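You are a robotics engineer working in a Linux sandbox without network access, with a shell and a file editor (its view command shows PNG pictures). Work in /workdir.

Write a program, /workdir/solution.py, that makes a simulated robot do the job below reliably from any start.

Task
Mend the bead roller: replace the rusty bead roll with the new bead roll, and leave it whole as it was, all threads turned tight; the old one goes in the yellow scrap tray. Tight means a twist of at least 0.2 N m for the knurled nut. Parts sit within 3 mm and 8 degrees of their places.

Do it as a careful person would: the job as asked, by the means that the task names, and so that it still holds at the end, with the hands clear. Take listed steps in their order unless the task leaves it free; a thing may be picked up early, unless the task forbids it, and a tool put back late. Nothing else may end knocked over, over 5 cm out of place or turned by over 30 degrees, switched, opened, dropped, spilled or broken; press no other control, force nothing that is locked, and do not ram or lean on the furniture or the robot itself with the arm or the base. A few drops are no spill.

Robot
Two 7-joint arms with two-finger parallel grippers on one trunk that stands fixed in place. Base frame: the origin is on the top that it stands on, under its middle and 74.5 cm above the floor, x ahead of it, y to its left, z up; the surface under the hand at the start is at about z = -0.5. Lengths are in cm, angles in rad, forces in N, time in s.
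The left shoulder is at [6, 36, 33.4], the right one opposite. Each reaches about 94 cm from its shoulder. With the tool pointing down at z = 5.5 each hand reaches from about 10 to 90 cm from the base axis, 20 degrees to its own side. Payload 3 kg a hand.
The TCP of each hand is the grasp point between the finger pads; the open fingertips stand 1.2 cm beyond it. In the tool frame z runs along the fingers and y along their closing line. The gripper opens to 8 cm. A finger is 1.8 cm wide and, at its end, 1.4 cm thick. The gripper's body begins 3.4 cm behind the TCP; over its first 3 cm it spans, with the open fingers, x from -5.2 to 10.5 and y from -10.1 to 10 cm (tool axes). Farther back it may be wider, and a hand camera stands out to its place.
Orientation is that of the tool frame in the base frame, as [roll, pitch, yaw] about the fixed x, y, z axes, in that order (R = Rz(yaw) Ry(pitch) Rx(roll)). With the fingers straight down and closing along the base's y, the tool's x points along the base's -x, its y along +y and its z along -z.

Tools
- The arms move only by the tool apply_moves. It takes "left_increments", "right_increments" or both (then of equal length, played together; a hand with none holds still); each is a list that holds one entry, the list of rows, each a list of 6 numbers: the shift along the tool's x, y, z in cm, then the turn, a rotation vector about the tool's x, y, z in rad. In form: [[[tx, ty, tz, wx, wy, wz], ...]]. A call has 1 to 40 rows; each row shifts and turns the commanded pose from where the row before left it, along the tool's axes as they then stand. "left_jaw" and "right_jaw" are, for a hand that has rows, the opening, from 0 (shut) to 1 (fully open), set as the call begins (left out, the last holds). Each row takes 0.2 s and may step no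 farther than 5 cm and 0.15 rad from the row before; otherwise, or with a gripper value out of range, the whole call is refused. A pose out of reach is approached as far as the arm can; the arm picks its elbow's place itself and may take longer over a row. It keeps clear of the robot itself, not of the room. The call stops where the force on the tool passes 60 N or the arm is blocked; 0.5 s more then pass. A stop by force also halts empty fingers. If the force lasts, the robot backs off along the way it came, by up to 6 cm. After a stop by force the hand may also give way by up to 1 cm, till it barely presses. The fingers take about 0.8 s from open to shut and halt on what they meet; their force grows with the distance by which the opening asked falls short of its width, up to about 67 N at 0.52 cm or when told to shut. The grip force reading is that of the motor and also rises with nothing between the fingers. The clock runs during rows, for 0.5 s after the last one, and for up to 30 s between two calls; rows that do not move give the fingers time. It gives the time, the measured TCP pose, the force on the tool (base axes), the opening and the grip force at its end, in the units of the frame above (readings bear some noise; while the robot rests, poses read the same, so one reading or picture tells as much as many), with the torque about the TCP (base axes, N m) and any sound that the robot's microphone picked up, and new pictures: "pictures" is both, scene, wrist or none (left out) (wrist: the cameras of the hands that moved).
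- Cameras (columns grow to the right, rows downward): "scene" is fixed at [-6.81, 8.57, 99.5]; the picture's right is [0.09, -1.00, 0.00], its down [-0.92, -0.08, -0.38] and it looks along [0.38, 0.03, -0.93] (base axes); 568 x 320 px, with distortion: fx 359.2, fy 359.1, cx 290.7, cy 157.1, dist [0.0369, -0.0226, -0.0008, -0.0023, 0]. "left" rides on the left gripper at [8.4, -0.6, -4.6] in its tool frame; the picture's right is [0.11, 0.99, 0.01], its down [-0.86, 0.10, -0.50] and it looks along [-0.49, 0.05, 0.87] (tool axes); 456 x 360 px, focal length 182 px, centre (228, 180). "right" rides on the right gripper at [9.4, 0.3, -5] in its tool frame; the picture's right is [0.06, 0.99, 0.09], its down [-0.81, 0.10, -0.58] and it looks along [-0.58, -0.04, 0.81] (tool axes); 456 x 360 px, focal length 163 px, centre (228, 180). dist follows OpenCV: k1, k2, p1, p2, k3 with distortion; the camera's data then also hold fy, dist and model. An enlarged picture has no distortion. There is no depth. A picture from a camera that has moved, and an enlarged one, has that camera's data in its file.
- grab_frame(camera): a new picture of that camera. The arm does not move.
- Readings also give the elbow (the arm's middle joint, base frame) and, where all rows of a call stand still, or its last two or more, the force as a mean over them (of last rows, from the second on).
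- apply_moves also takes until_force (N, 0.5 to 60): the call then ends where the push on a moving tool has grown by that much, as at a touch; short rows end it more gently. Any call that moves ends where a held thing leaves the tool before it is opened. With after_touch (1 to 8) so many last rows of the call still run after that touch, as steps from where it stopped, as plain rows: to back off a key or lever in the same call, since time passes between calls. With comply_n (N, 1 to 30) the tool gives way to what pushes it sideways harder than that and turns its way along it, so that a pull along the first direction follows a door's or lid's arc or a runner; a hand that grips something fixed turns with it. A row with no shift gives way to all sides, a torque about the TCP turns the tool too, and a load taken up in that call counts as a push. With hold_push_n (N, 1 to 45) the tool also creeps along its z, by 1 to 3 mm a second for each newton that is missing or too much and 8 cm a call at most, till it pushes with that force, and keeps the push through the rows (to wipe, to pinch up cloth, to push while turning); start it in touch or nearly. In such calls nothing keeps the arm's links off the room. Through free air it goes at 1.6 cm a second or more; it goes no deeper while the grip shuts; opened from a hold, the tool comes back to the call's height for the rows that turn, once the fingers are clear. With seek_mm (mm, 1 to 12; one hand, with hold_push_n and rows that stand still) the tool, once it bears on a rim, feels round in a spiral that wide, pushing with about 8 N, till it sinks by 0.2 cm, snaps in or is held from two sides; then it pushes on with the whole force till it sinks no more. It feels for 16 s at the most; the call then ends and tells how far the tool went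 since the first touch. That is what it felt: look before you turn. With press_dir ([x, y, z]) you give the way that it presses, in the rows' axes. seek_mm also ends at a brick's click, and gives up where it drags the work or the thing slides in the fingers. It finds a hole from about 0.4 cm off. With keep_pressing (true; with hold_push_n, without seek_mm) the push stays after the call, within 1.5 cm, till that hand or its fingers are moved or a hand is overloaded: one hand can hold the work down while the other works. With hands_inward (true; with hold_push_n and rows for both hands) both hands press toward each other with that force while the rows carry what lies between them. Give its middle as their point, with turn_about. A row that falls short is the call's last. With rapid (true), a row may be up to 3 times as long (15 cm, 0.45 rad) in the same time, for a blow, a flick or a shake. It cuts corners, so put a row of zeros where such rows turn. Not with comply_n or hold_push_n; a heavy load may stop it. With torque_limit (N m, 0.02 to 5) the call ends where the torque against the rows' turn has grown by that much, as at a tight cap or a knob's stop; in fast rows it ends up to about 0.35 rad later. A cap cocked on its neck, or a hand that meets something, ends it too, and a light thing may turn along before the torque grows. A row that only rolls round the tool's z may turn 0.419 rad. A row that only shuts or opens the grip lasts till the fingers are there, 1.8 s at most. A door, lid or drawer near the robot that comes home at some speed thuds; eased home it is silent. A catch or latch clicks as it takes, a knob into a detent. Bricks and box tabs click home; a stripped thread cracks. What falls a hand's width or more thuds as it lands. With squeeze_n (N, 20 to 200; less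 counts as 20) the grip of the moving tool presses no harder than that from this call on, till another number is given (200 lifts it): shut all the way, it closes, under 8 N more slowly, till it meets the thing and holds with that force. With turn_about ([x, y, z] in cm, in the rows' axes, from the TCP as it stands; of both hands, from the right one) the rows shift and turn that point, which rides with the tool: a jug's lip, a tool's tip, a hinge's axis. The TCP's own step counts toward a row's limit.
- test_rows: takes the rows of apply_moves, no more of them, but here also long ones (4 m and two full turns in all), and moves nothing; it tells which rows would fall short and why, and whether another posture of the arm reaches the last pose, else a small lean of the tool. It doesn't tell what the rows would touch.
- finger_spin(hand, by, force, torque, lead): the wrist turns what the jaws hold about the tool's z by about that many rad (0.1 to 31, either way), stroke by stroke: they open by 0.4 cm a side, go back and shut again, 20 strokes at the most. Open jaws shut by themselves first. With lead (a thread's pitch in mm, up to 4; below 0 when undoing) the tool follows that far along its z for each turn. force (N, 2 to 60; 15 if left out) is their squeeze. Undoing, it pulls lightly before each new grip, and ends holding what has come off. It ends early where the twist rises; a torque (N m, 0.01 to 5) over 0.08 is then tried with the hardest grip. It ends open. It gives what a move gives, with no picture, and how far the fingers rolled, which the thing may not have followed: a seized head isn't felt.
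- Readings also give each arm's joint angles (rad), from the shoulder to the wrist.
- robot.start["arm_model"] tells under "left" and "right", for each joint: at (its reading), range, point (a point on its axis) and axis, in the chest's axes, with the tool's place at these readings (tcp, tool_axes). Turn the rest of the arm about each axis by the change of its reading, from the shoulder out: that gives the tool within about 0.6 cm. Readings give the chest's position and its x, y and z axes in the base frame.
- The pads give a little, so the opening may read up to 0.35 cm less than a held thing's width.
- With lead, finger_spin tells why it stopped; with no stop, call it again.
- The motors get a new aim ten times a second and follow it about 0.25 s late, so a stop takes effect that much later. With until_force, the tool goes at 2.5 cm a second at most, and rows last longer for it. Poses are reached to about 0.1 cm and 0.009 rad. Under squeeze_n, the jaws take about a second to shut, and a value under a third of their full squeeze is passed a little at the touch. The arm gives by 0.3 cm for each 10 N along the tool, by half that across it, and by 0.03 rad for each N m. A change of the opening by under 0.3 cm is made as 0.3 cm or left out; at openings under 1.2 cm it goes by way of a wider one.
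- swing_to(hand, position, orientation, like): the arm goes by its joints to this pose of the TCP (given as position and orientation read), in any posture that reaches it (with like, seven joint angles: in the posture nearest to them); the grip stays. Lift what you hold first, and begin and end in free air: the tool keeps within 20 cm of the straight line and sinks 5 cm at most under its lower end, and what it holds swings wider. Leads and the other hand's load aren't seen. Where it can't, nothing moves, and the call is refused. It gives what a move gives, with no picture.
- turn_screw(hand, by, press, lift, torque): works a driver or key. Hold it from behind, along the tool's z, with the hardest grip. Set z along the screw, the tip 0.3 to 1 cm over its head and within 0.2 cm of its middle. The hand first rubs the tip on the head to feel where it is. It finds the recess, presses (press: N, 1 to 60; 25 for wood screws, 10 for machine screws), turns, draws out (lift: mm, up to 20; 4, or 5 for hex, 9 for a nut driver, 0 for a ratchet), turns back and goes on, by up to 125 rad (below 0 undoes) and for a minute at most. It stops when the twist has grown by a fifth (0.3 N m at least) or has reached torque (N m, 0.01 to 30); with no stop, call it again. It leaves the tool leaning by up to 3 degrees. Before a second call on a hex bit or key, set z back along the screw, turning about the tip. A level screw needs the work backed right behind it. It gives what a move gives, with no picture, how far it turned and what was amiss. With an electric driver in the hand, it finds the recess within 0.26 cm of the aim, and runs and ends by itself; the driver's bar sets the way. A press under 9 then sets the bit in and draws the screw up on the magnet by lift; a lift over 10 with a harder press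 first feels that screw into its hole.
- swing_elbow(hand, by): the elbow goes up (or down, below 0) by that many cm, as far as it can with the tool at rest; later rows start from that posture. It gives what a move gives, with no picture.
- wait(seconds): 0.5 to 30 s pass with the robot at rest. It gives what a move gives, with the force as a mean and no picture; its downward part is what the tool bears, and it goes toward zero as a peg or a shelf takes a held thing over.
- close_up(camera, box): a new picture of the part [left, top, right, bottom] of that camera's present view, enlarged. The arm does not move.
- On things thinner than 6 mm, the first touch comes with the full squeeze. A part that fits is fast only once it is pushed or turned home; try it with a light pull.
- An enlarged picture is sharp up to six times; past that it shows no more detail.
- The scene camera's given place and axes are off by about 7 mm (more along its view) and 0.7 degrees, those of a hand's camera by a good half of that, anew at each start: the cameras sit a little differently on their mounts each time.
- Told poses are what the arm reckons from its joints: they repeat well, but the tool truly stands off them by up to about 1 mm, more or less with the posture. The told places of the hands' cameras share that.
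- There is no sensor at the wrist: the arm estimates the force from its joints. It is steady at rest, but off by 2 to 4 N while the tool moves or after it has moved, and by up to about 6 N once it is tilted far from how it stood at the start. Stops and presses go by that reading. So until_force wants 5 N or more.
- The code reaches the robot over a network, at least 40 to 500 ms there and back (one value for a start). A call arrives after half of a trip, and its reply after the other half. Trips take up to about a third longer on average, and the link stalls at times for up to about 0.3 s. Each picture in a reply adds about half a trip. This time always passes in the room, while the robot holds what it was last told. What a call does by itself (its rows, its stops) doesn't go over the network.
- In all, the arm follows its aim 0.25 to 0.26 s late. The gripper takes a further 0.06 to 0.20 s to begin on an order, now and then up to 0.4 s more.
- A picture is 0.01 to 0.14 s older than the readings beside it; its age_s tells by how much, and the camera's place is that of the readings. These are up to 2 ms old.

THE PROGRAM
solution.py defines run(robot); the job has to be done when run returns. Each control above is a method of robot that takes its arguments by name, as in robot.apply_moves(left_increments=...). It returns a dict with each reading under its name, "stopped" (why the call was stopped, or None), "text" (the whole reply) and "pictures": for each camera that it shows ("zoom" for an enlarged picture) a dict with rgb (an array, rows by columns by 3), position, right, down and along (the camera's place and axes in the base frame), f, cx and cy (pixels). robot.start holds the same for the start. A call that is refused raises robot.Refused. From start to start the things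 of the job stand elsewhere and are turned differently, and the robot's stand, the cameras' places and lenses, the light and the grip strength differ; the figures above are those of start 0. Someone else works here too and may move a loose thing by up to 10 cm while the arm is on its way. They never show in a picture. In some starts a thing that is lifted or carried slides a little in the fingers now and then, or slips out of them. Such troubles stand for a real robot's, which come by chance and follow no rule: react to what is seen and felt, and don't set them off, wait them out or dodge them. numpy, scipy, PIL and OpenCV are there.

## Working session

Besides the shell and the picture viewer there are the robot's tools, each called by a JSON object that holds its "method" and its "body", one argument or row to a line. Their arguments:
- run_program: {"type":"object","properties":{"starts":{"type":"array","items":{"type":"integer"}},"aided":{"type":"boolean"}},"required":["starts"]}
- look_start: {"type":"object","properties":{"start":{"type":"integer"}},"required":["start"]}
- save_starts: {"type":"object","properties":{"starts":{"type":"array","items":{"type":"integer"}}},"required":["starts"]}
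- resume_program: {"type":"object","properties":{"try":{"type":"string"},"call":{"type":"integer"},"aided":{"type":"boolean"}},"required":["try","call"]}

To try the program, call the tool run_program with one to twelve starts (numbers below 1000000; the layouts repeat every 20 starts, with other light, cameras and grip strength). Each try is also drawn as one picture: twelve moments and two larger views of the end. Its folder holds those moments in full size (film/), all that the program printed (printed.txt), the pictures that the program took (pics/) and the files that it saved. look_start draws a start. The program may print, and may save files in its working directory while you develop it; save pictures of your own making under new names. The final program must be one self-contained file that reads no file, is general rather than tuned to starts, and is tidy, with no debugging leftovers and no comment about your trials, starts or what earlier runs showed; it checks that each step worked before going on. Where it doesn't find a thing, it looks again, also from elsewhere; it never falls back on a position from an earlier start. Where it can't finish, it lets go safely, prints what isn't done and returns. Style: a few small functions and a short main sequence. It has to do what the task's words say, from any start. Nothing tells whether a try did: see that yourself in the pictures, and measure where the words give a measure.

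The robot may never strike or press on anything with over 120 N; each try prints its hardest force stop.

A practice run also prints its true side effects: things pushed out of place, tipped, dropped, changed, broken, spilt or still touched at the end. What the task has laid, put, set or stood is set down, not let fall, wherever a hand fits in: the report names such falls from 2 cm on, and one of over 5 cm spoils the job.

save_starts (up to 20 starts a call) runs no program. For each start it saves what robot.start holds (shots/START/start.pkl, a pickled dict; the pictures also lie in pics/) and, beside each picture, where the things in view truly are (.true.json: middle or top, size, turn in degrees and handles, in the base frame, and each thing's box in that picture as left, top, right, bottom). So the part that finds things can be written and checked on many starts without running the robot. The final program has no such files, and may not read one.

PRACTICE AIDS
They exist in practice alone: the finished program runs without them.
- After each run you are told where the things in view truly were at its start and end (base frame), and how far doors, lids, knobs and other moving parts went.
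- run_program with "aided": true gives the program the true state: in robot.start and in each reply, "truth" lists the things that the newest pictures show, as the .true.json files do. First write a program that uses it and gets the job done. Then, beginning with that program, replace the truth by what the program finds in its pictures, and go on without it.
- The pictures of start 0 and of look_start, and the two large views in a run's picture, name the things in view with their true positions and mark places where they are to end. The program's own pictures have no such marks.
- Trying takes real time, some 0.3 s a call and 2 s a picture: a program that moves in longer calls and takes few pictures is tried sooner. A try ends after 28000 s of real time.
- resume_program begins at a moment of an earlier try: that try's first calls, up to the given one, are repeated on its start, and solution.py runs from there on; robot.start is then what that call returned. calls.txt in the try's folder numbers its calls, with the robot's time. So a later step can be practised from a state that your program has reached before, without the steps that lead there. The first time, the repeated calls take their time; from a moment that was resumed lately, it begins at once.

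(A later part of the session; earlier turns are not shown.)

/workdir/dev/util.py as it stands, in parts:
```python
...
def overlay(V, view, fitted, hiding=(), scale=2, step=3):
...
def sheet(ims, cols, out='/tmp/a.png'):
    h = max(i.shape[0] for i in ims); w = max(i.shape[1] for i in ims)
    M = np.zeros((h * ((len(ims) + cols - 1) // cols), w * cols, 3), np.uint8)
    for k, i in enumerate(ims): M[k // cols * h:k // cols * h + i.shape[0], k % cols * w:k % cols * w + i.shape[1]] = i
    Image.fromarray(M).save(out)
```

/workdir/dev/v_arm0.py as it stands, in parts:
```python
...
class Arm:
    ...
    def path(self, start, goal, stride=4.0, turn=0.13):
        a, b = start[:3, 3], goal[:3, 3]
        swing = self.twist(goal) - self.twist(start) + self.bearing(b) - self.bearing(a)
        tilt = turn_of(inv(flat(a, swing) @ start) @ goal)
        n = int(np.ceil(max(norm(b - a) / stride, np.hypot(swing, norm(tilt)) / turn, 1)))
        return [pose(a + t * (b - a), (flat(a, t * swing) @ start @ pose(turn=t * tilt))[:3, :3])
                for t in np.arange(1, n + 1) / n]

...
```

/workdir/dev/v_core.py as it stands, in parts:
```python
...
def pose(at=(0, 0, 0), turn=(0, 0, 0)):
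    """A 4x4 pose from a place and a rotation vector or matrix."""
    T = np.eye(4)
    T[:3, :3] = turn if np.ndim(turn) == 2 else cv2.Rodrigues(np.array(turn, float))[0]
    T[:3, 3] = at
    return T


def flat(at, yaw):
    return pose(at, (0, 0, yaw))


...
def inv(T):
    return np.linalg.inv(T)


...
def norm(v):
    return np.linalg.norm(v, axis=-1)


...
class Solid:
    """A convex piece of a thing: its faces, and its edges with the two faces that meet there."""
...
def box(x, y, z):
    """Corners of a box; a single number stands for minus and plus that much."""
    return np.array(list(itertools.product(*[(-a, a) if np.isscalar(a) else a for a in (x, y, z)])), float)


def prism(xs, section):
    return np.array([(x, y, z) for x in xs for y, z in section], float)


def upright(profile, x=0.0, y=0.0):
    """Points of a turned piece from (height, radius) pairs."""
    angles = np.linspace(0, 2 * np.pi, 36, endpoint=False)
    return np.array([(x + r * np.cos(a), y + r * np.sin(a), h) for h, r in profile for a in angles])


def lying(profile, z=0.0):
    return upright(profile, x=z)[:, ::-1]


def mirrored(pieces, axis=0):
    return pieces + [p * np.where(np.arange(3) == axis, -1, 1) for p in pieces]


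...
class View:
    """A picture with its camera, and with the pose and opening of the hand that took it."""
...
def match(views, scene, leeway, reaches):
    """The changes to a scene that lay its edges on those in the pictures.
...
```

```bash
cd /workdir && cat dev/v_arm0.py && cat dev/geom.py && cat dev/util.py && cat dev/mont.py; cat /tmp/g1.py; sed -n '/^def run/,$p' solution.py; nproc; free -g
```

```text
def pointing(at, yaw, pitch=0.0):
    """A hand pose with the fingers down and the camera on the side that yaw points to."""
    return flat(at, yaw) @ pose(turn=(np.pi, 0, 0)) @ pose(turn=(0, pitch, 0))


def wrap(angle, middle=0.0):
    return (angle - middle + np.pi) % (2 * np.pi) - np.pi + middle


class Arm:
    def __init__(self, robot, name):
        self.robot, self.name, self.reply = robot, name, robot.start
        self.side = 1 if name == "left" else -1
        self.shoulder = np.add(robot.start["arm_model"][name]["point"][0], robot.start["chest position"])
        self.lens = View(robot.start["pictures"][name], self.pose, self.opening)
        self.mount = inv(self.pose) @ self.lens.camera

    def reading(self, what):
        return self.reply[f"{self.name}_{what}"]

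    @property
    def pose(self):
        return pose(self.reading("position"), Rotation.from_euler("xyz", self.reading("orientation")).as_matrix())

    @property
    def opening(self):
        return self.reading("gripper_width")

    def bearing(self, at):
        return np.arctan2(at[1] - self.shoulder[1], at[0] - self.shoulder[0])

    def twist(self, T):
        return wrap(heading(T) - self.bearing(T[:3, 3]) - np.pi + self.side * np.pi / 4)

    def path(self, start, goal, stride=4.0, turn=0.13):
        a, b = start[:3, 3], goal[:3, 3]
        swing = self.twist(goal) - self.twist(start) + self.bearing(b) - self.bearing(a)
        tilt = turn_of(inv(flat(a, swing) @ start) @ goal)
        n = int(np.ceil(max(norm(b - a) / stride, np.hypot(swing, norm(tilt)) / turn, 1)))
        return [pose(a + t * (b - a), (flat(a, t * swing) @ start @ pose(turn=t * tilt))[:3, :3])
                for t in np.arange(1, n + 1) / n]

    def rows_along(self, poses):
        steps = [inv(a) @ b for a, b in zip([self.pose] + poses, poses)]
        return [[*map(float, s[:3, 3]), *map(float, turn_of(s))] for s in steps]

    def play(self, rows, opening=None, **options):
        if opening is not None:
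            options[f"{self.name}_jaw"] = float(min(opening / 8, 1))
        for n in range(0, len(rows), 40):
            self.reply = self.robot.apply_moves(**{f"{self.name}_increments": [rows[n:n + 40]]}, **options)
            if self.reply["stopped"]:
                return False
        return True

    def move(self, goal, stride=4.0, **options):
        ok = self.play(self.rows_along(self.path(self.pose, goal, stride)), **options)
        e = inv(goal) @ self.pose
        print(self.name, goal[:3, 3].round(1), 'err', norm(e[:3, 3]).round(2), norm(turn_of(e)).round(3), self.reading('joint angles'), self.reply['stopped'])
        return ok

    def look(self, points=None):
        if points is None:
            reply = self.robot.grab_frame(camera=self.name)
            return View(reply["pictures"][self.name], self.pose, self.opening)
        size = np.array(self.lens.rgb.shape[1::-1])
        pixels = self.lens.pixels(apply(inv(self.pose @ self.mount), points)).clip(0, size)
        low, high = pixels.min(axis=0), pixels.max(axis=0)
        half = size / 2 * np.clip(max((high - low + 24) / size), 0.25, 1)
        middle = np.clip((low + high) / 2, half, size - half)
        reply = self.robot.close_up(camera=self.name, box=[int(v) for v in (*(middle - half), *(middle + half))])
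        return View(reply["pictures"]["zoom"], self.pose, self.opening)
# offline: fit shape dimensions + poses
import sys; sys.path.insert(0,'/workdir/dev')
import v_core as V
from v_core import *
from util import *
def fitdims(views, build, P, free, reaches, verbose=True):
    """build(P) -> fn(view)-> list of (pieces(list of point arrays), T)"""
    P=dict(P); cache={}
    for reach in reaches:
        sc=build(P); ds=[build({**P,k:P[k]+1e-4}) for k in free]
        Js,gs,ws,ss=[],[],[],[]
        for v in views:
            th=sc(v); dth=[d(v) for d in ds]
            def S(p):
                key=p.tobytes()
                if key not in cache: cache[key]=Solid(p)
                return cache[key]
            flat_=[([S(p)],T) for ps,T in th for p in ps]
            dflat=[[apply(T,p) for ps,T in t for p in ps] for t in dth]
            for n,(sol,T) in enumerate(flat_):
                pts,nr=edge_points(v,flat_,n,4)
                if not len(pts): continue
                s=sol[0]
                t=(np.einsum('pek,ek->pe',pts[:,None]-s.starts,s.spans)/norm(s.spans)**2).clip(0,1)
                e=norm(s.starts+t[...,None]*s.spans-pts[:,None]).argmin(1); t=t[np.arange(len(e)),e][:,None]
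                ia=norm(s.starts[e][:,None]-s.points).argmin(1); ib=norm((s.starts+s.spans)[e][:,None]-s.points).argmin(1)
                px=v.pixels(apply(T,pts)); width=max(1.5,reach*v.f/norm(apply(T,pts)).mean())
                g,w=nearest_edges(v,px,nr,width)
                Js.append(np.array([np.sum((v.pixels(d[n][ia]*(1-t)+d[n][ib]*t)-px)*nr,1)*1e4 for d in dflat]).T); gs.append(g); ws.append(w); ss.append(np.full(len(g),width/3))
        J,g,w0,s=(np.concatenate(a) for a in (Js,gs,ws,ss)); st=np.zeros(len(free))
        for _ in range(10):
            w=w0/(s**2+(g-J@st)**2); H=(J.T*w)@J+np.eye(len(free))*30; st=np.linalg.solve(H,(J.T*w)@g)
        for k,d in zip(free,st): P[k]+=d
        if verbose: print(reach,len(g),'med',np.median(abs(g[w0>.5])).round(2),'inl',np.mean((abs(g)<1)&(w0>.2)).round(2))
    print({k:round(float(P[k]),3) for k in free})
    return P
import json, glob, numpy as np, cv2
from PIL import Image
def loadpic(f):
    p = json.load(open(f[:-4] + '.json')); p['rgb'] = np.array(Image.open(f).convert('RGB')); return p
def overlay(V, view, fitted, hiding=(), scale=2, step=3):
    im = cv2.resize(view.rgb, None, fx=scale, fy=scale, interpolation=cv2.INTER_CUBIC)
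    im = (255 * (im / 255.) ** 0.7).astype(np.uint8)
    for n, (_, T) in enumerate(fitted):
        pts, nr = V.edge_points(view, list(fitted) + list(hiding), n, step)
        if not len(pts): continue
        px = view.pixels(V.apply(T, pts)); g, w = V.nearest_edges(view, px, nr, 2)
        for p, ok in zip(px, (abs(g) < 0.9) & (w > 0.2)):
            q = np.round((p + .5) * scale - 1).astype(int)
            im[q[1]:q[1] + 2, q[0]:q[0] + 2] = (0, 255, 0) if ok else (255, 0, 0)
    return im
def sheet(ims, cols, out='/tmp/a.png'):
    h = max(i.shape[0] for i in ims); w = max(i.shape[1] for i in ims)
    M = np.zeros((h * ((len(ims) + cols - 1) // cols), w * cols, 3), np.uint8)
    for k, i in enumerate(ims): M[k // cols * h:k // cols * h + i.shape[0], k % cols * w:k % cols * w + i.shape[1]] = i
    Image.fromarray(M).save(out)
import sys,glob,numpy as np
from PIL import Image, ImageDraw
out,cols,scale=sys.argv[1],int(sys.argv[2]),float(sys.argv[3])
fs=sys.argv[4:]
ims=[Image.open(f).convert('RGB') for f in fs]
ims=[i.resize((int(i.width*scale),int(i.height*scale)),Image.LANCZOS) for i in ims]
w=max(i.width for i in ims);h=max(i.height for i in ims)
M=Image.new('RGB',(w*cols,h*((len(ims)+cols-1)//cols)))
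for k,(i,f) in enumerate(zip(ims,fs)):
    ImageDraw.Draw(i).text((2,2),'/'.join(f.split('/')[-3:]),fill=(255,0,255))
    M.paste(i,(w*(k%cols),h*(k//cols)))
M.save(out)
import sys; sys.path.insert(0,'/workdir/dev')
from geom import *
import pickle
def mk(run,n,state):
    v=View(loadpic(glob.glob(f'/workdir/runs/{run}_start0/pics/{n:03d}_*.png')[0]),None,None); v.state=state; return v
views=[mk('005',n,0) for n in (206,211,216,221,227,208,218,224,229)]+[mk('005',n,1) for n in (168,173,178,183,185)]+[mk('005',n,2) for n in (108,111,114,117)]+[mk('004',n,3) for n in (71,74,78,81,84)]
P=dict(x=28.65,y=10.18,z=-.5,yaw=np.radians(-125.5),c0=0,c1=0,c2=0,c3=0,c4=0,c5=0,
 pl=10,pw=5.5,ph=1.0,hx=8.6,hy=4.1,hr=.45,ci=4.2,co=5.8,cw=3.,ch=5.,tw=2.,th=7.8,sw=.65,sb=5.6,cf=.15,px=8,pr=.8,pt=9.4,sr=.37,st=11.2,sc=.15,sr2=.27,
 lz=3.,lr=1.55,ll=3.5,rz=6.3,rr=1.6,rl=3.5,br=1.85,bw=.35,shr=.9,shl=4.1,jr=.6,jl=6,kl=1.05,kw=1.4,kb=7.85,kt=9.4,bl=9.6,bwid=1.5,bt=10.2,rx=0)
for i in range(len(views)):
    for a in 'xyz': P[f'v{i}{a}']=0
S=0.985
def build(P):
    g=type('g',(),P)
    horn=prism((g.ci,g.co),[(g.sw,g.ph),(g.cw,g.ph),(g.cw,g.ch),(g.tw,g.th),(g.sw+g.cf,g.th),(g.sw,g.th-g.cf)])
    frame=[box(g.pl,g.pw,(0,g.ph))]+mirrored(mirrored([horn,upright([(g.ph-.1,g.hr),(g.ph+.015,g.hr)],g.hx,g.hy)],1)+[box((g.ci,g.co),g.sw,(g.ph,g.sb)),upright([(g.ph,g.pr),(g.pt,g.pr)],g.px),upright([(g.pt,g.sr),(g.st-g.sc,g.sr),(g.st,g.sr2)],g.px),lying([(.45,g.lr),(g.ll,g.lr)],g.lz)])
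    roll=[p+[g.rx,0,0] for p in [lying([(-g.bw,g.rr),(-.12,g.br),(.12,g.br),(g.bw,g.rr)],g.rz),lying([(-g.rl,g.rr),(g.rl,g.rr)],g.rz),lying([(-g.shl,g.shr),(g.shl,g.shr)],g.rz),lying([(-g.jl,g.jr),(g.jl,g.jr)],g.rz)]]
    keep=mirrored([box((5-g.kl,5+g.kl),g.kw,(g.kb,g.kt))])
    bar=[box(g.bl,g.bwid,(g.pt,g.bt))]
    def sc(v):
        ps=sum([frame,roll,keep,bar][:v.state+1],[])
        i=views.index(v)
        C=pose([P[f'v{i}{a}']*.02 for a in 'xyz'])@v.camera@pose([g.c0,g.c1,g.c2],[g.c3/10,g.c4/10,g.c5/10])
        return [([p*S for p in ps],inv(C)@flat((g.x,g.y,g.z),g.yaw))]
    return sc
base=['x','y','z','yaw']+[f'c{i}' for i in range(6)]
P=fitdims(views[:5]+views[9:13],build,P,base,[.7,.5,.3])
P=fitdims(views,build,P,[k for k in P if k not in('px',)],[.3,.2,.15,.1,.06])
pickle.dump(P,open('/tmp/P.pkl','wb'))
sc=build(P)
sheet([overlay(V,views[i],[([Solid(p) for p in ps],T) for ps,T in sc(views[i])],scale=1.4) for i in (2,6,13,16,18,20)],3)
def run(robot):
    import pickle
    L, R = Arm(robot, 'left'), Arm(robot, 'right')
    tr = {t['name']: t for t in robot.start['truth']}
    out = []
    def keep(tag, A, pts=None):
        v = A.look(pts); d = dict(v.__dict__); d.pop('tone'); out.append((tag, A.name, d))
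    fing = lambda A: apply(A.pose, box(1, A.opening / 2 + 1.6, (-2.5, 1.2)))
    for A in (L, R):
        A.move(raised(A.pose, max(0, 35 - A.pose[2, 3])))
    L.move(pointing((36, 52, 32), 0.9)); keep('survey', L); keep('fingers', L, fing(L))
    for at, yaw in (((44, -22, 32), 2.4), ((38, -22, 32), -1.6), ((33, 2, 32), -1.6)):
        R.move(pointing(at, yaw)); keep('survey', R); keep('fingers', R, fing(R))
    fr = tr['bead roller frame']; s = fr['size'][0] / 20; z0 = fr['foot_top_z'][0]
    F = flat((*fr['centre'][:2], z0), np.radians(fr['yaw']))
    hs = sorted([pointing(apply(F, (0, 0, 17)), heading(F) + k * np.pi / 2) for k in range(4)], key=R.twist)
    for n, h in enumerate([h for h in hs if abs(R.twist(h)) < 2.6]):
        R.move(h, opening=(8, 4, 1.5, 8)[n]); keep('frame', R, apply(F, box(10, 5.5, (0, 1)).tolist() + box(9.6, 1.5, (11, 11.6)).tolist())); keep('fingers', R, fing(R))
    R.move(pointing((45, -30, 20), np.pi), opening=8); keep('survey', R)
    rep = robot.grab_frame(camera='left'); tr.update({t['name']: t for t in rep['truth']})
    c = np.array(tr['new bead roll']['centre'])
    for n, (at, yaw) in enumerate((((39, 44, 30), 0.2), ((38, 50, 17), 0.8), ((37, 47, 14), 1.5))):
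        L.move(pointing(at, yaw), opening=(1.5, 4, 8)[n]); keep('survey', L); keep('roll', L, c + box(8, 8, (-3, 2))); keep('fingers', L, fing(L))
    for r in (30, 26, 22, 18):
        for tw in (-np.pi, -np.pi / 2, 0):
            res = []
            for tilt in (0, .2, .4, .6):
                G = pose((6 + r, 36, 2.5), (0, tilt, 0)) @ pointing((0, 0, 0), tw + np.pi)
                ps = L.path(L.pose, raised(G, 10), 10, .3); ps += L.path(ps[-1], G, 5)
                t = robot.test_rows(left_increments=[L.rows_along(ps)])['text']
                res.append(t[:150] if r == 22 and tilt == 0 else t[:12])
            print(r, round(tw, 1), res)
    pickle.dump((tr, out), open('data.pkl', 'wb'))
2
               total        used        free      shared  buff/cache   available
Mem:               3           0           3           0           0           3
Swap:              0           0           0
```

```bash
cd /workdir && ls runs/011_start0 runs/011_start0/pics | head -80; cat > dev/data.py <<'E'
import pickle, numpy as np, cv2, glob
def load(V, path):
    tr, out = pickle.load(open(path,'rb')); res=[]
    for tag, hand, d in out:
        v = V.View.__new__(V.View); v.__dict__.update(d)
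        v.tone = np.sqrt(cv2.GaussianBlur(v.rgb.astype(np.float32), (0, 0), 0.7) + 4)
        v.tag, v.name = tag, hand
        res.append(v)
    return tr, res
E
python3 - <<'E'
import sys; sys.path.insert(0,'/workdir/dev')
import v_core as V, data
from util import *
tr,vs=data.load(V,'/workdir/runs/011_start2/data.pkl')
print([(v.tag,v.name,v.rgb.shape,round(v.opening,1)) for v in vs])
sheet([cv2.resize(v.rgb,(380,300)) for v in vs],5)
print(tr)
E
```

```text
runs/011_start0:
calls.txt
data.pkl
film
film.png
pics
printed.txt
solution.py

runs/011_start0/pics:
000_left.json
000_left.png
000_right.json
000_right.png
000_scene.json
000_scene.png
005_left.json
005_left.png
006_zoom.json
006_zoom.png
008_right.json
008_right.png
009_zoom.json
009_zoom.png
012_right.json
012_right.png
013_zoom.json
013_zoom.png
015_right.json
015_right.png
016_zoom.json
016_zoom.png
019_zoom.json
019_zoom.png
020_zoom.json
020_zoom.png
022_zoom.json
022_zoom.png
024_zoom.json
024_zoom.png
026_zoom.json
026_zoom.png
027_zoom.json
027_zoom.png
030_zoom.json
030_zoom.png
031_zoom.json
031_zoom.png
034_right.json
034_right.png
035_left.json
035_left.png
037_left.json
037_left.png
038_zoom.json
038_zoom.png
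039_zoom.json
039_zoom.png
042_left.json
042_left.png
043_zoom.json
043_zoom.png
044_zoom.json
044_zoom.png
046_left.json
046_left.png
047_zoom.json
047_zoom.png
048_zoom.json
048_zoom.png
[('survey', 'left', (360, 456, 3), 8.0), ('fingers', 'left', (360, 456, 3), 8.0), ('survey', 'right', (360, 456, 3), 8.0), ('fingers', 'right', (360, 456, 3), 8.0), ('survey', 'right', (360, 456, 3), 8.0), ('fingers', 'right', (360, 456, 3), 8.0), ('survey', 'right', (360, 456, 3), 8.0), ('fingers', 'right', (360, 456, 3), 8.0), ('frame', 'right', (360, 456, 3), 8.0), ('fingers', 'right', (360, 456, 3), 8.0), ('frame', 'right', (360, 456, 3), 4.0), ('fingers', 'right', (360, 456, 3), 4.0), ('frame', 'right', (360, 456, 3), 1.5), ('fingers', 'right', (360, 456, 3), 1.5), ('survey', 'right', (360, 456, 3), 8.0), ('survey', 'left', (360, 456, 3), 1.5), ('roll', 'left', (360, 456, 3), 1.5), ('fingers', 'left', (360, 456, 3), 1.5), ('survey', 'left', (360, 456, 3), 4.0), ('roll', 'left', (360, 456, 3), 4.0), ('fingers', 'left', (360, 456, 3), 4.0), ('survey', 'left', (360, 456, 3), 8.0), ('roll', 'left', (360, 456, 3), 8.0), ('fingers', 'left', (360, 456, 3), 8.0)]
{'bead roller frame': {'name': 'bead roller frame', 'centre': [21.3, 1.1, 5.2], 'size': [19.1, 10.5, 10.5], 'yaw': -82.0, 'tilt': 0, 'foot_top_z': [0.0, 10.5]}, 'new bead roll': {'name': 'new bead roll', 'centre': [23.5, 33.4, 2.8], 'size': [11.4, 3.5, 3.5], 'yaw': -167.0, 'tilt': 11, 'foot_top_z': [0.7, 4.9]}, 'bridge bar': {'name': 'bridge bar', 'centre': [21.3, 1.1, 9.3], 'size': [18.3, 2.9, 0.8], 'yaw': -82.0, 'tilt': 0, 'foot_top_z': [8.9, 9.7]}, 'knurled nut': {'name': 'knurled nut', 'centre': [22.4, -6.5, 10.4], 'size': [2.9, 2.7, 1.3], 'yaw': 39.0, 'tilt': 0, 'foot_top_z': [9.7, 11.1]}, 'rusty bead roll': {'name': 'rusty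 bead roll', 'centre': [21.3, 1.1, 6.0], 'size': [11.4, 3.5, 3.5], 'yaw': -82.0, 'tilt': 0, 'foot_top_z': [4.2, 7.7]}, 'yellow scrap tray': {'name': 'yellow scrap tray', 'top': [28.1, -27.1, 0.3], 'size': [18.6, 11.0], 'yaw': -112.0}, 'bead roller leaflet': {'name': 'bead roller leaflet', 'centre': [51.5, 12.4, 13.2], 'size': [42.0, 19.3, 26.5], 'yaw': -85.0, 'tilt': 0, 'foot_top_z': [0.0, 26.5]}, 'scrap tray': {'name': 'scrap tray', 'centre': [28.1, -27.1, 1.4], 'size': [19.8, 12.1, 2.8], 'yaw': -112.0, 'tilt': 0, 'foot_top_z': [0.0, 2.8]}, 'bearing keeper': {'name': 'bearing keeper', 'centre': [20.6, 5.8, 7.7], 'size': [2.0, 2.7, 2.3], 'yaw': -82.0, 'tilt': 0, 'foot_top_z': [6.6, 8.9]}, 'roll rest': {'name': 'roll rest', 'centre': [22.7, 34.3, 1.7], 'size': [14.3, 7.6, 3.4], 'yaw': -81.0, 'tilt': 0, 'foot_top_z': [0.0, 3.4]}, 'orange t-shirt': {'name': 'orange t-shirt', 'centre': [9.1, 71.2, 4.1], 'corners': [[17.3, 79.2, 4.0], [-1.8, 77.3, 0.4], [2.0, 58.0, 0.9], [19.0, 62.4, 2.2]], 'top_z': 12.9, 'own_corners': [[-1.8, 70.3, 0.7], [10.7, 72.6, 0.1], [0.4, 60.1, 1.0], [0.8, 77.3, 0.1]], 'lies_open': 0.13, 'neck': [21.1, 70.3, 0.5]}}
```

View /tmp/a.png

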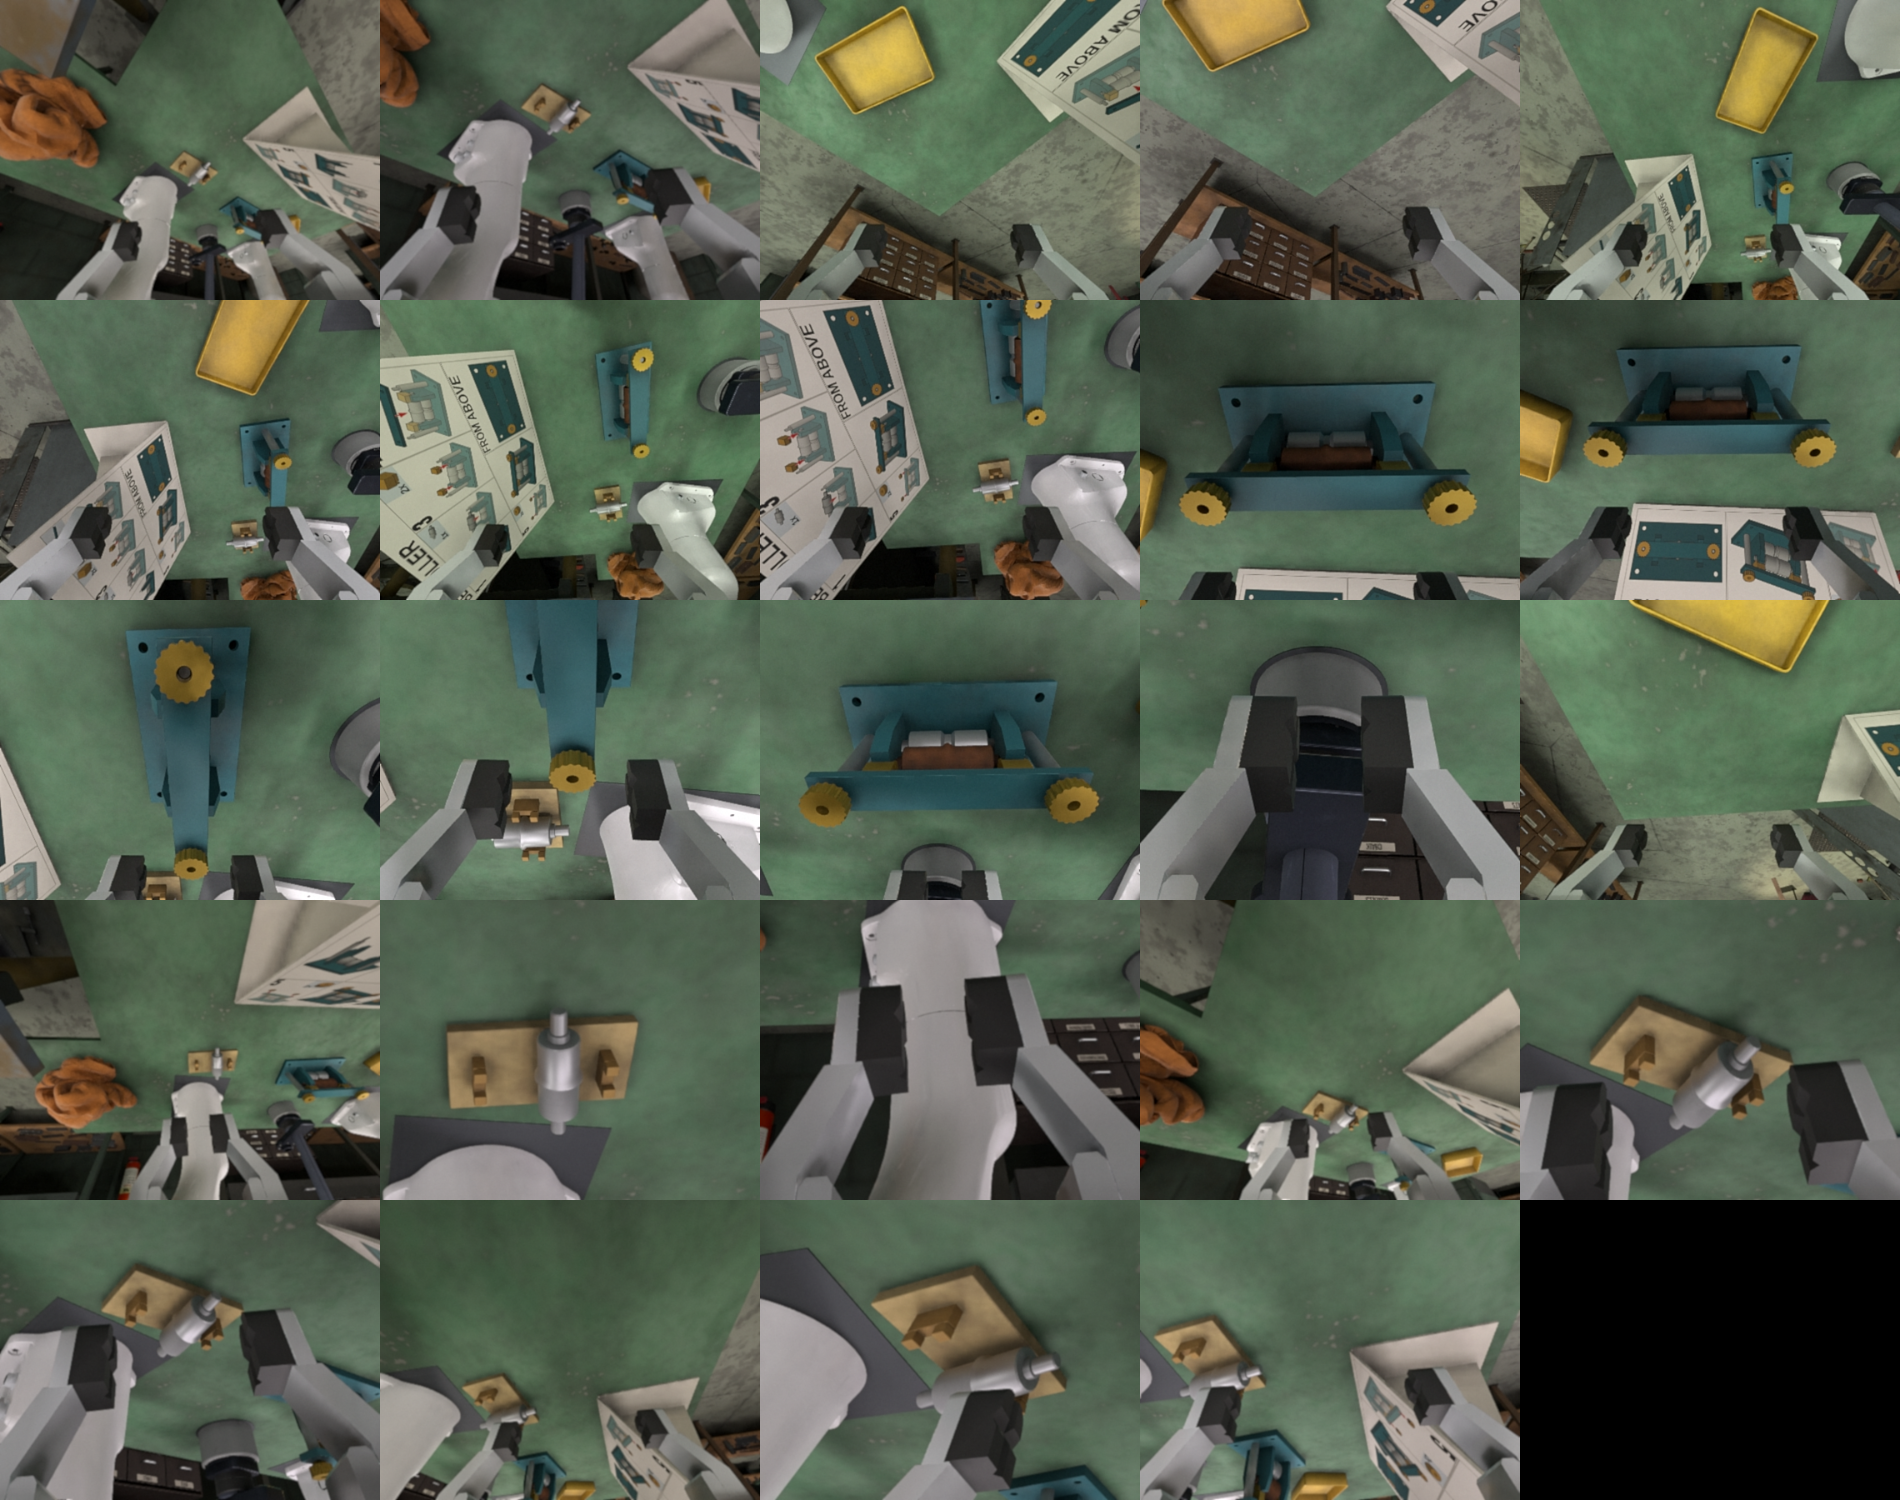

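```bash
cd /workdir && python3 - <<'E'
import sys; sys.path.insert(0,'/workdir/dev')
import v_core as V, data
from v_core import *
from util import *
ims=[]
for st,idx in ((2,(13,11)),(0,(13,20))):
    tr,vs=data.load(V,f'/workdir/runs/011_start{st}/data.pkl')
    for i in idx:
        v=vs[i]; print(v.tag,v.opening, (inv(v.hand)@v.camera)[:3,3])
        T=inv(v.camera)@v.hand
        pad=[Solid(box(.9,(0,.75),(-.9,.9)))]
        ims.append(overlay(V,v,[(pad,T@flat((0,0,0),a)@pose((0,v.opening/2,0))) for a in (0,np.pi)],scale=2))
sheet(ims,2)
E
```

```text
fingers 1.51 [ 9.1201276   0.29156957 -5.04254497]
fingers 4.0 [ 9.14546138  0.30021342 -5.06011937]
fingers 1.5 [ 9.36994668  0.22834267 -5.07091302]
survey 3.95 [ 8.28996985 -0.5623737  -4.54529819]
```

View /tmp/a.png

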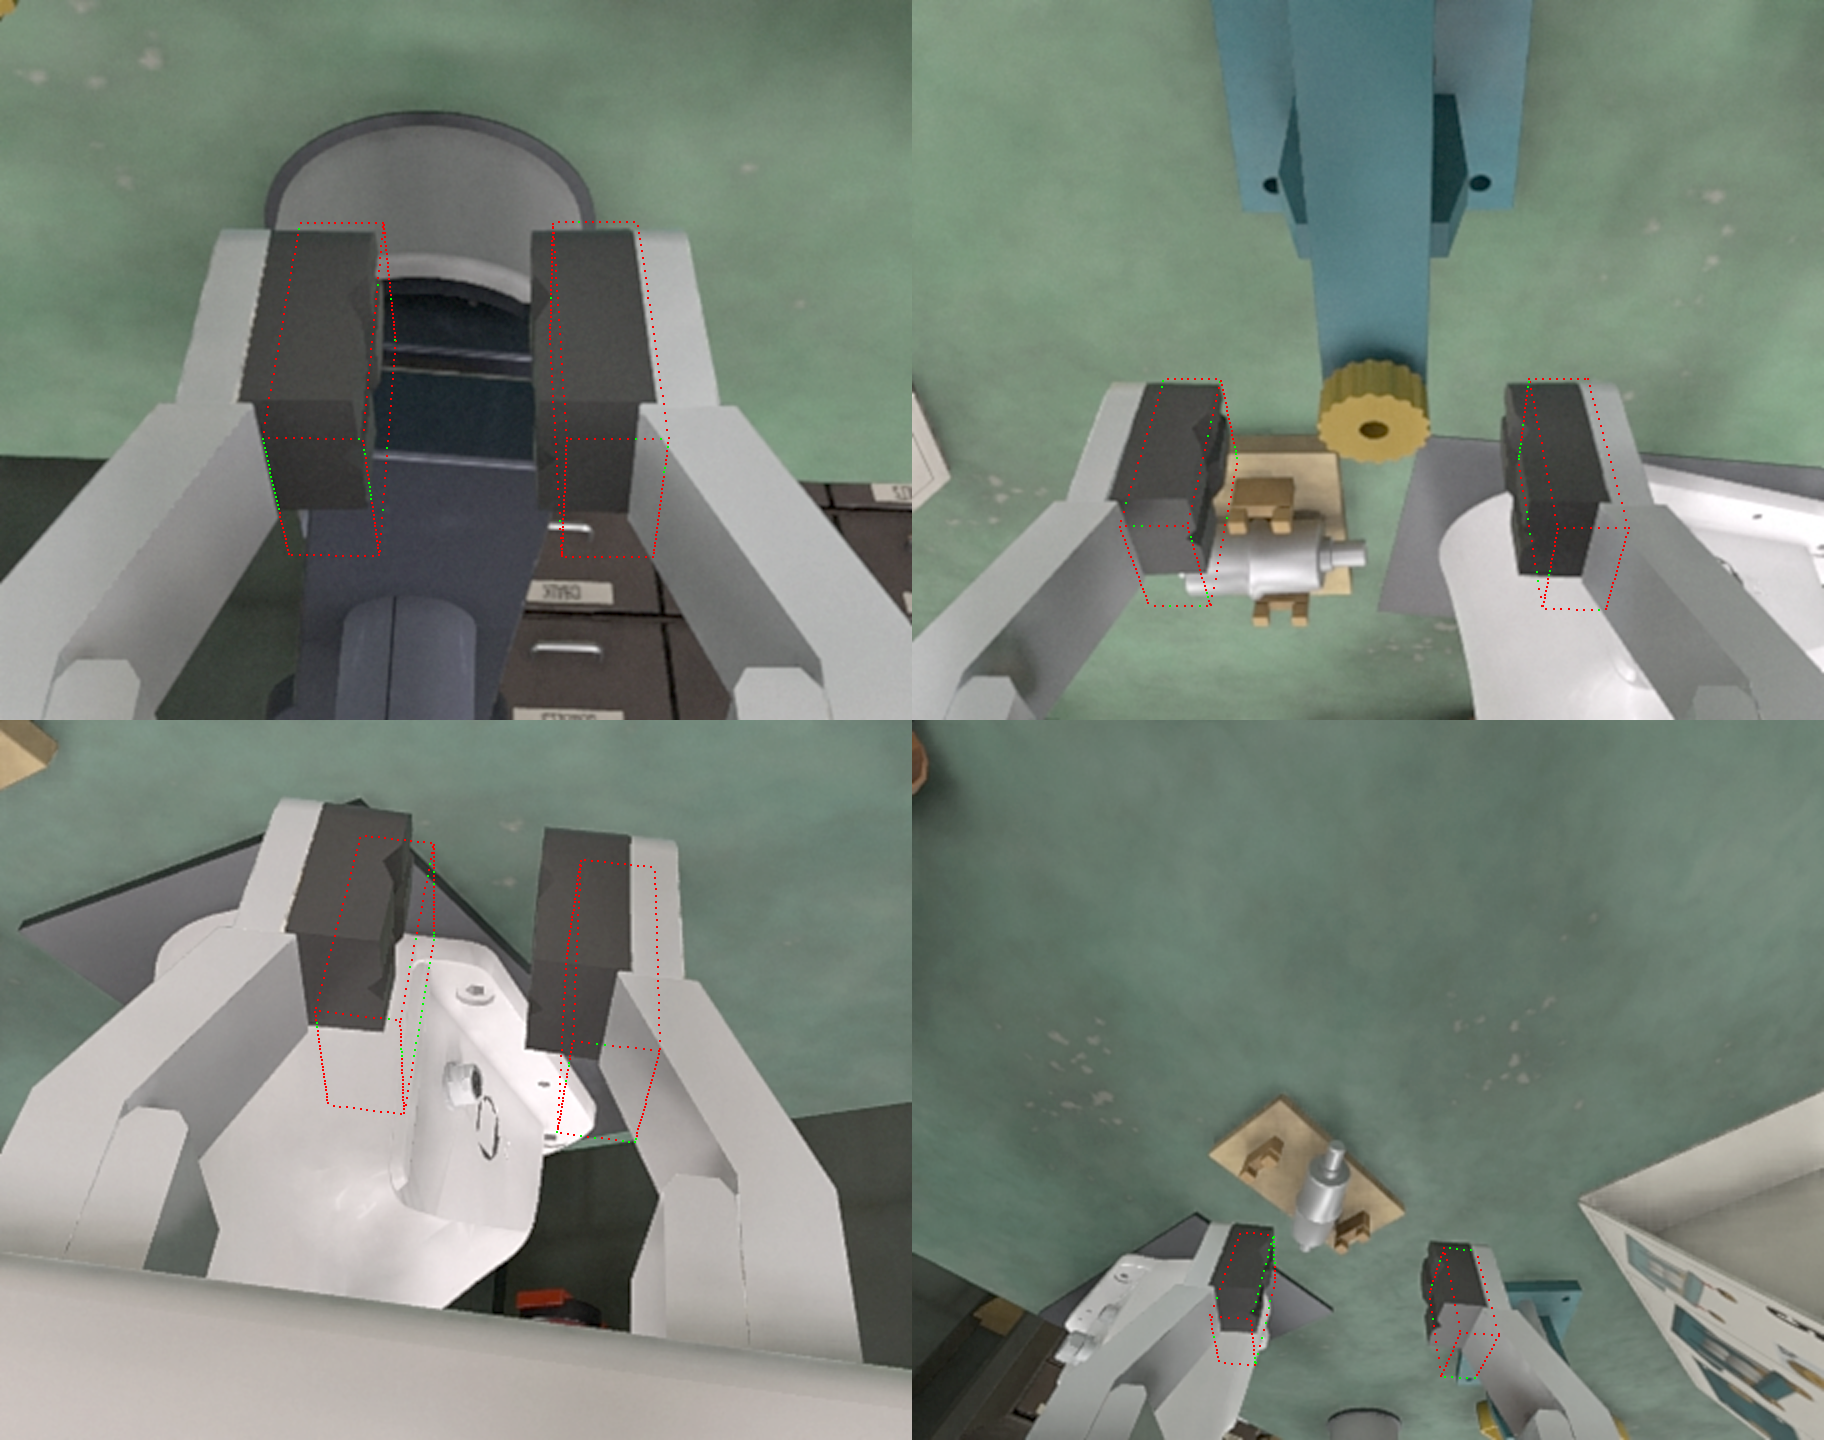

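```bash
cd /workdir && cat > dev/truths.py <<'E'
import json,glob,numpy as np
def truths(n):
    tr={}
    for f in sorted(glob.glob(f'/workdir/shots/{n}/pics/*.true.json')):
        d=json.load(open(f)); d=d if isinstance(d,list) else d.get('things',d.get('truth'))
        for t in d: tr[t['name']]=t
    return tr
E
python3 - <<'E'
import sys; sys.path.insert(0,'/workdir/dev')
from truths import *
np.set_printoptions(precision=1,suppress=True)
for n in range(20):
    tr=truths(n)
    if n in(16,18): tr={**truths(n+20),**tr}
    fr=tr.get('bead roller frame'); lf=tr.get('bead roller leaflet'); nr=tr.get('new bead roll'); rs=tr.get('roll rest'); ty=tr.get('scrap tray')
    c=np.array(fr['centre'][:2]); a=np.radians(fr['yaw']); s=fr['size'][0]/20; d=np.array([np.cos(a),np.sin(a)])
    nuts=[c+8*s*d,c-8*s*d]
    b=np.radians(lf['yaw']); nn=np.array([-np.sin(b),np.cos(b)]); nn*=np.sign(nn[0])
    dl=[(np.array(lf['centre'][:2])-p)@nn-9.65 for p in nuts]
    print(n,'s%.3f'%s,'nuts',*nuts,'yaw',fr['yaw'],'pole %.1f'%min(np.linalg.norm(p) for p in nuts),'leaf %.1f'%min(dl),lf['centre'][:2],lf['yaw'],'| roll',nr and (nr['centre'][:2],nr['yaw']),rs and (rs['centre'][:2],rs['yaw']),'tray',ty and (ty['centre'][:2],ty['size']), [k for k in tr if k not in('bead roller frame','bead roller leaflet','new bead roll','roll rest','scrap tray','bridge bar','knurled nut','rusty bead roll','yellow scrap tray','bearing keeper')])
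E
python3 dev/mont.py /tmp/a.png 2 1.0 runs/011_start2/film/*0[47]* runs/011_start5/film/*0[47]* ; ls runs/011_start2/film
```

```text
0 s0.985 nuts [24.2  3.6] [33.2 16.6] yaw -125.0 pole 24.5 leaf 9.8 [52.5, 5.5] -91.0 | roll ([27.6, 41.7], 37.0) ([26.8, 41.9], -88.0) tray None []
1 s1.000 nuts [17.9  4.4] [27.1 17.6] yaw -125.0 pole 18.5 leaf 15.2 [51.7, 9.4] -92.0 | roll ([32.1, 36.6], 157.0) ([32.9, 38.7], -96.0) tray None []
2 s0.955 nuts [22.4 -6.5] [20.2  8.7] yaw -82.0 pole 22.0 leaf 21.0 [51.5, 12.4] -85.0 | roll ([23.5, 33.4], -167.0) None tray ([28.1, -27.1], [19.8, 12.1, 2.8]) []
3 s0.980 nuts [25.6 14.3] [32.2 28.5] yaw -115.0 pole 29.3 leaf 15.1 [56.7, 19.9] -92.0 | roll ([28.5, 47.1], 152.0) ([27.7, 45.9], -93.0) tray None []
4 s0.970 nuts [27.5  2.5] [27.5 18.1] yaw -90.0 pole 27.6 leaf 15.5 [52.9, 17.2] -91.0 | roll ([28.1, 37.6], -138.0) None tray None []
5 s0.935 nuts [25.7  4.1] [20.5 18.1] yaw -70.0 pole 26.0 leaf 25.6 [61.7, 14.3] -94.0 | roll ([32.5, 39.7], -172.0) ([34.4, 39.9], -66.0) tray ([33.5, -14.1], [20.5, 13.8, 3.1]) []
6 s0.965 nuts [34.8 -6.2] [37.  9.] yaw -98.0 pole 35.4 leaf 11.6 [57.6, 1.4] -95.0 | roll ([35.0, 27.8], 17.0) ([35.5, 26.8], -118.0) tray ([32.0, -24.5], [20.2, 12.8, 3.0]) []
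7 s0.950 nuts [28.4  7.8] [24.4 22.4] yaw -75.0 pole 29.4 leaf 10.5 [49.1, 11.8] -96.0 | roll ([25.9, 40.6], -161.0) ([25.3, 42.3], -89.0) tray None []
8 s0.970 nuts [16.   8.8] [30.4 14.4] yaw -159.0 pole 18.2 leaf 12.2 [52.9, 8.8] -85.0 | roll ([25.7, 43.4], -156.0) None tray None []
9 s0.995 nuts [39.4 10.9] [35.6 26.3] yaw -76.0 pole 40.9 leaf 10.1 [59.2, 10.1] -91.0 | roll ([32.0, 41.4], 21.0) ([32.0, 41.4], -123.0) tray None []
10 s0.925 nuts [28.5  4.9] [38.5 15.7] yaw -133.0 pole 28.9 leaf 10.6 [58.8, 16.8] -90.0 | roll ([39.7, 44.8], 154.0) ([38.0, 46.1], -76.0) tray None []
11 s0.950 nuts [18.2 10.5] [19.8 25.7] yaw -96.0 pole 21.0 leaf 29.3 [58.0, 9.8] -93.0 | roll ([27.3, 42.0], -164.0) ([29.0, 41.6], -129.0) tray None ['shop rag']
12 s0.930 nuts [36.2 -9.4] [35.2  5.4] yaw -86.0 pole 35.6 leaf 15.1 [61.6, -0.9] -94.0 | roll ([35.4, 38.4], -59.0) None tray ([33.2, -23.9], [18.9, 14.0, 3.2]) []
13 s0.950 nuts [31.4  1.1] [36.8 15.3] yaw -111.0 pole 31.4 leaf 11.7 [58.4, 20.9] -92.0 | roll ([36.6, 43.3], 34.0) ([37.6, 43.3], -94.0) tray ([32.2, -17.9], [17.6, 13.9, 2.9]) []
14 s0.980 nuts [26.2  4. ] [30.2 19.2] yaw -105.0 pole 26.5 leaf 16.6 [56.5, 14.6] -90.0 | roll ([27.6, 40.8], -38.0) ([26.3, 42.8], -92.0) tray ([35.9, -14.0], [19.6, 13.8, 3.1]) []
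15 s1.000 nuts [36.3  2.7] [41.3 17.9] yaw -108.0 pole 36.4 leaf 8.8 [59.7, 2.8] -90.0 | roll ([31.8, 37.9], 140.0) ([33.2, 37.0], -90.0) tray ([36.8, -21.9], [19.5, 12.8, 3.1]) []
16 s0.950 nuts [29.2 14.8] [14.  16.2] yaw -5.0 pole 21.4 leaf 13.3 [50.7, 3.2] -98.0 | roll ([25.3, 33.3], -179.0) ([26.1, 35.3], -90.0) tray None ['shop rag']
17 s0.960 nuts [17.8  3. ] [32.4  7.4] yaw -163.0 pole 18.0 leaf 15.7 [55.6, 21.2] -79.0 | roll ([34.2, 34.6], 22.0) ([33.3, 36.5], -51.0) tray ([31.5, -15.1], [17.8, 12.9, 3.0]) []
18 s0.950 nuts [19.7  6. ] [31.9 15. ] yaw -144.0 pole 20.6 leaf 19.2 [60.8, 15.6] -91.0 | roll ([33.8, 38.3], 97.0) ([33.9, 38.3], -83.0) tray ([36.2, -11.2], [20.3, 12.0, 2.9]) []
19 s0.970 nuts [24.   8.1] [39.2 11.1] yaw -169.0 pole 25.3 leaf 10.9 [59.8, 8.3] -90.0 | roll ([35.8, 41.5], 27.0) ([33.8, 42.1], -108.0) tray ([38.2, -21.6], [20.0, 12.0, 3.0]) []
00_0s.png
01_6s.png
02_6s.png
03_12s.png
04_18s.png
05_25s.png
06_25s.png
07_31s.png
08_38s.png
09_43s.png
10_43s.png
11_43s.png
```

View /workdir/runs/011_start2/film.png

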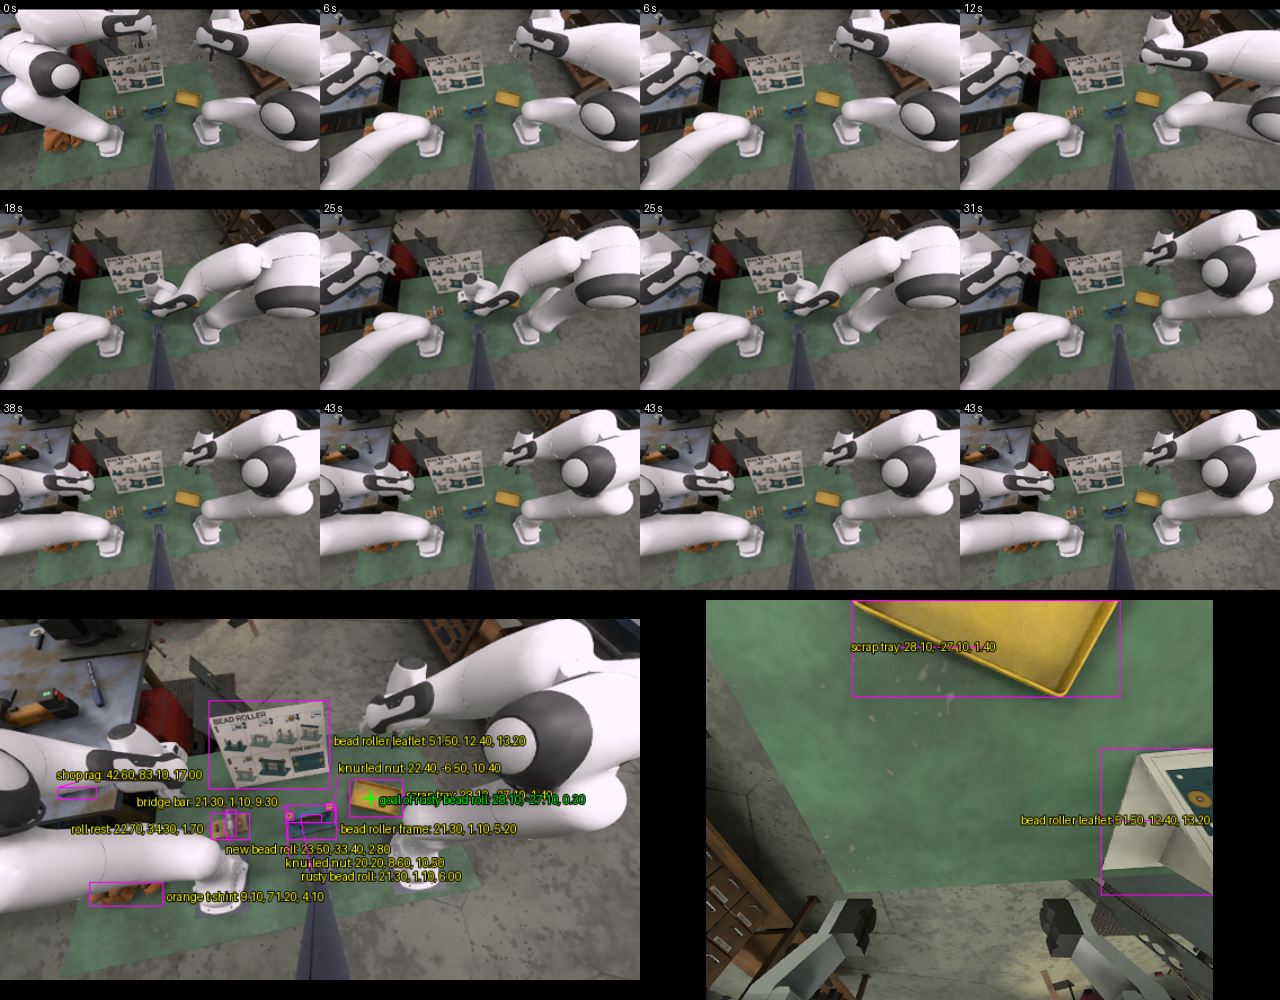

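```bash
cd /workdir
cat > /tmp/g2.py <<'E'
import sys; sys.path.insert(0,'/workdir/dev')
from geom import *
import data, pickle, time
horn=prism((4.3,5.7),[(.64,1.2),(3,1.2),(3,5.7),(2.2,8),(.79,8),(.64,7.85)])
frame=[box(10,5.5,(0,1.2))]+mirrored(mirrored([horn,upright([(1.1,.45),(1.215,.45)],8.6,4.1)],1)+[upright([(1.2,.8),(9.4,.8)],8),lying([(.6,1.6),(3.5,1.6)],3),box((3.95,6.05),1.4,(8,9.4))])+[lying([(-3.5,1.6),(3.5,1.6)],6.3),box(9.6,1.5,(9.4,10.2))]
FR=[Solid(p) for p in frame]; NU=[Solid(p) for p in mirrored([upright([(10.2,1.5),(11.7,1.5)],8)])]
res={}
for st in (0,2,3,5):
    tr,vs=data.load(V,f'/workdir/runs/011_start{st}/data.pkl')
    fr=tr['bead roller frame']; s=fr['size'][0]/20
    F=flat((*fr['centre'][:2],fr['foot_top_z'][0]),np.radians(fr['yaw']))
    views=[v for v in vs if v.tag=='frame']+[vs[4],vs[6]]
    def scene(c,v):
        T=inv(v.camera@pose(c[:3],c[3:6]))@F@flat(c[6:9],c[9])@np.diag([s+c[10]]*3+[1])
        return [(FR,T)],[(NU,T)]
    t=time.time()
    c=match(views,scene,[.4]*3+[.008]*3+[.3,.3,.3,.02,.02],[.8,.6,.4,.3,.2,.1,.06])
    print(st,s,c.round(3),time.time()-t); res[st]=c
pickle.dump(res,open('/tmp/cam.pkl','wb'))
E
python3 /tmp/g2.py; ls runs/006_start0/pics/*.png
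```

```text
0 0.985 [ 0.359 -0.104 -0.336  0.003  0.002  0.001 -0.019  0.036 -0.227  0.001
 -0.007] 0.21618008613586426
2 0.9550000000000001 [ 0.136 -0.401 -0.223 -0.004  0.002 -0.003  0.083  0.069 -0.079  0.006
 -0.007] 0.1813950538635254
3 0.9800000000000001 [-0.178  0.032  0.453 -0.004 -0.006 -0.     0.059  0.032  0.191  0.001
 -0.005] 0.2141420841217041
5 0.9349999999999999 [-0.39  -0.593 -0.065 -0.003  0.004 -0.003  0.02  -0.006 -0.011  0.009
 -0.001] 0.1727285385131836
runs/006_start0/pics/000_left.png
runs/006_start0/pics/000_right.png
runs/006_start0/pics/000_scene.png
runs/006_start0/pics/003_left.png
runs/006_start0/pics/003_scene.png
runs/006_start0/pics/004_left.png
runs/006_start0/pics/005_zoom.png
runs/006_start0/pics/006_left.png
runs/006_start0/pics/007_zoom.png
runs/006_start0/pics/011_left.png
runs/006_start0/pics/012_zoom.png
runs/006_start0/pics/014_left.png
runs/006_start0/pics/015_zoom.png
runs/006_start0/pics/016_left.png
runs/006_start0/pics/017_zoom.png
```

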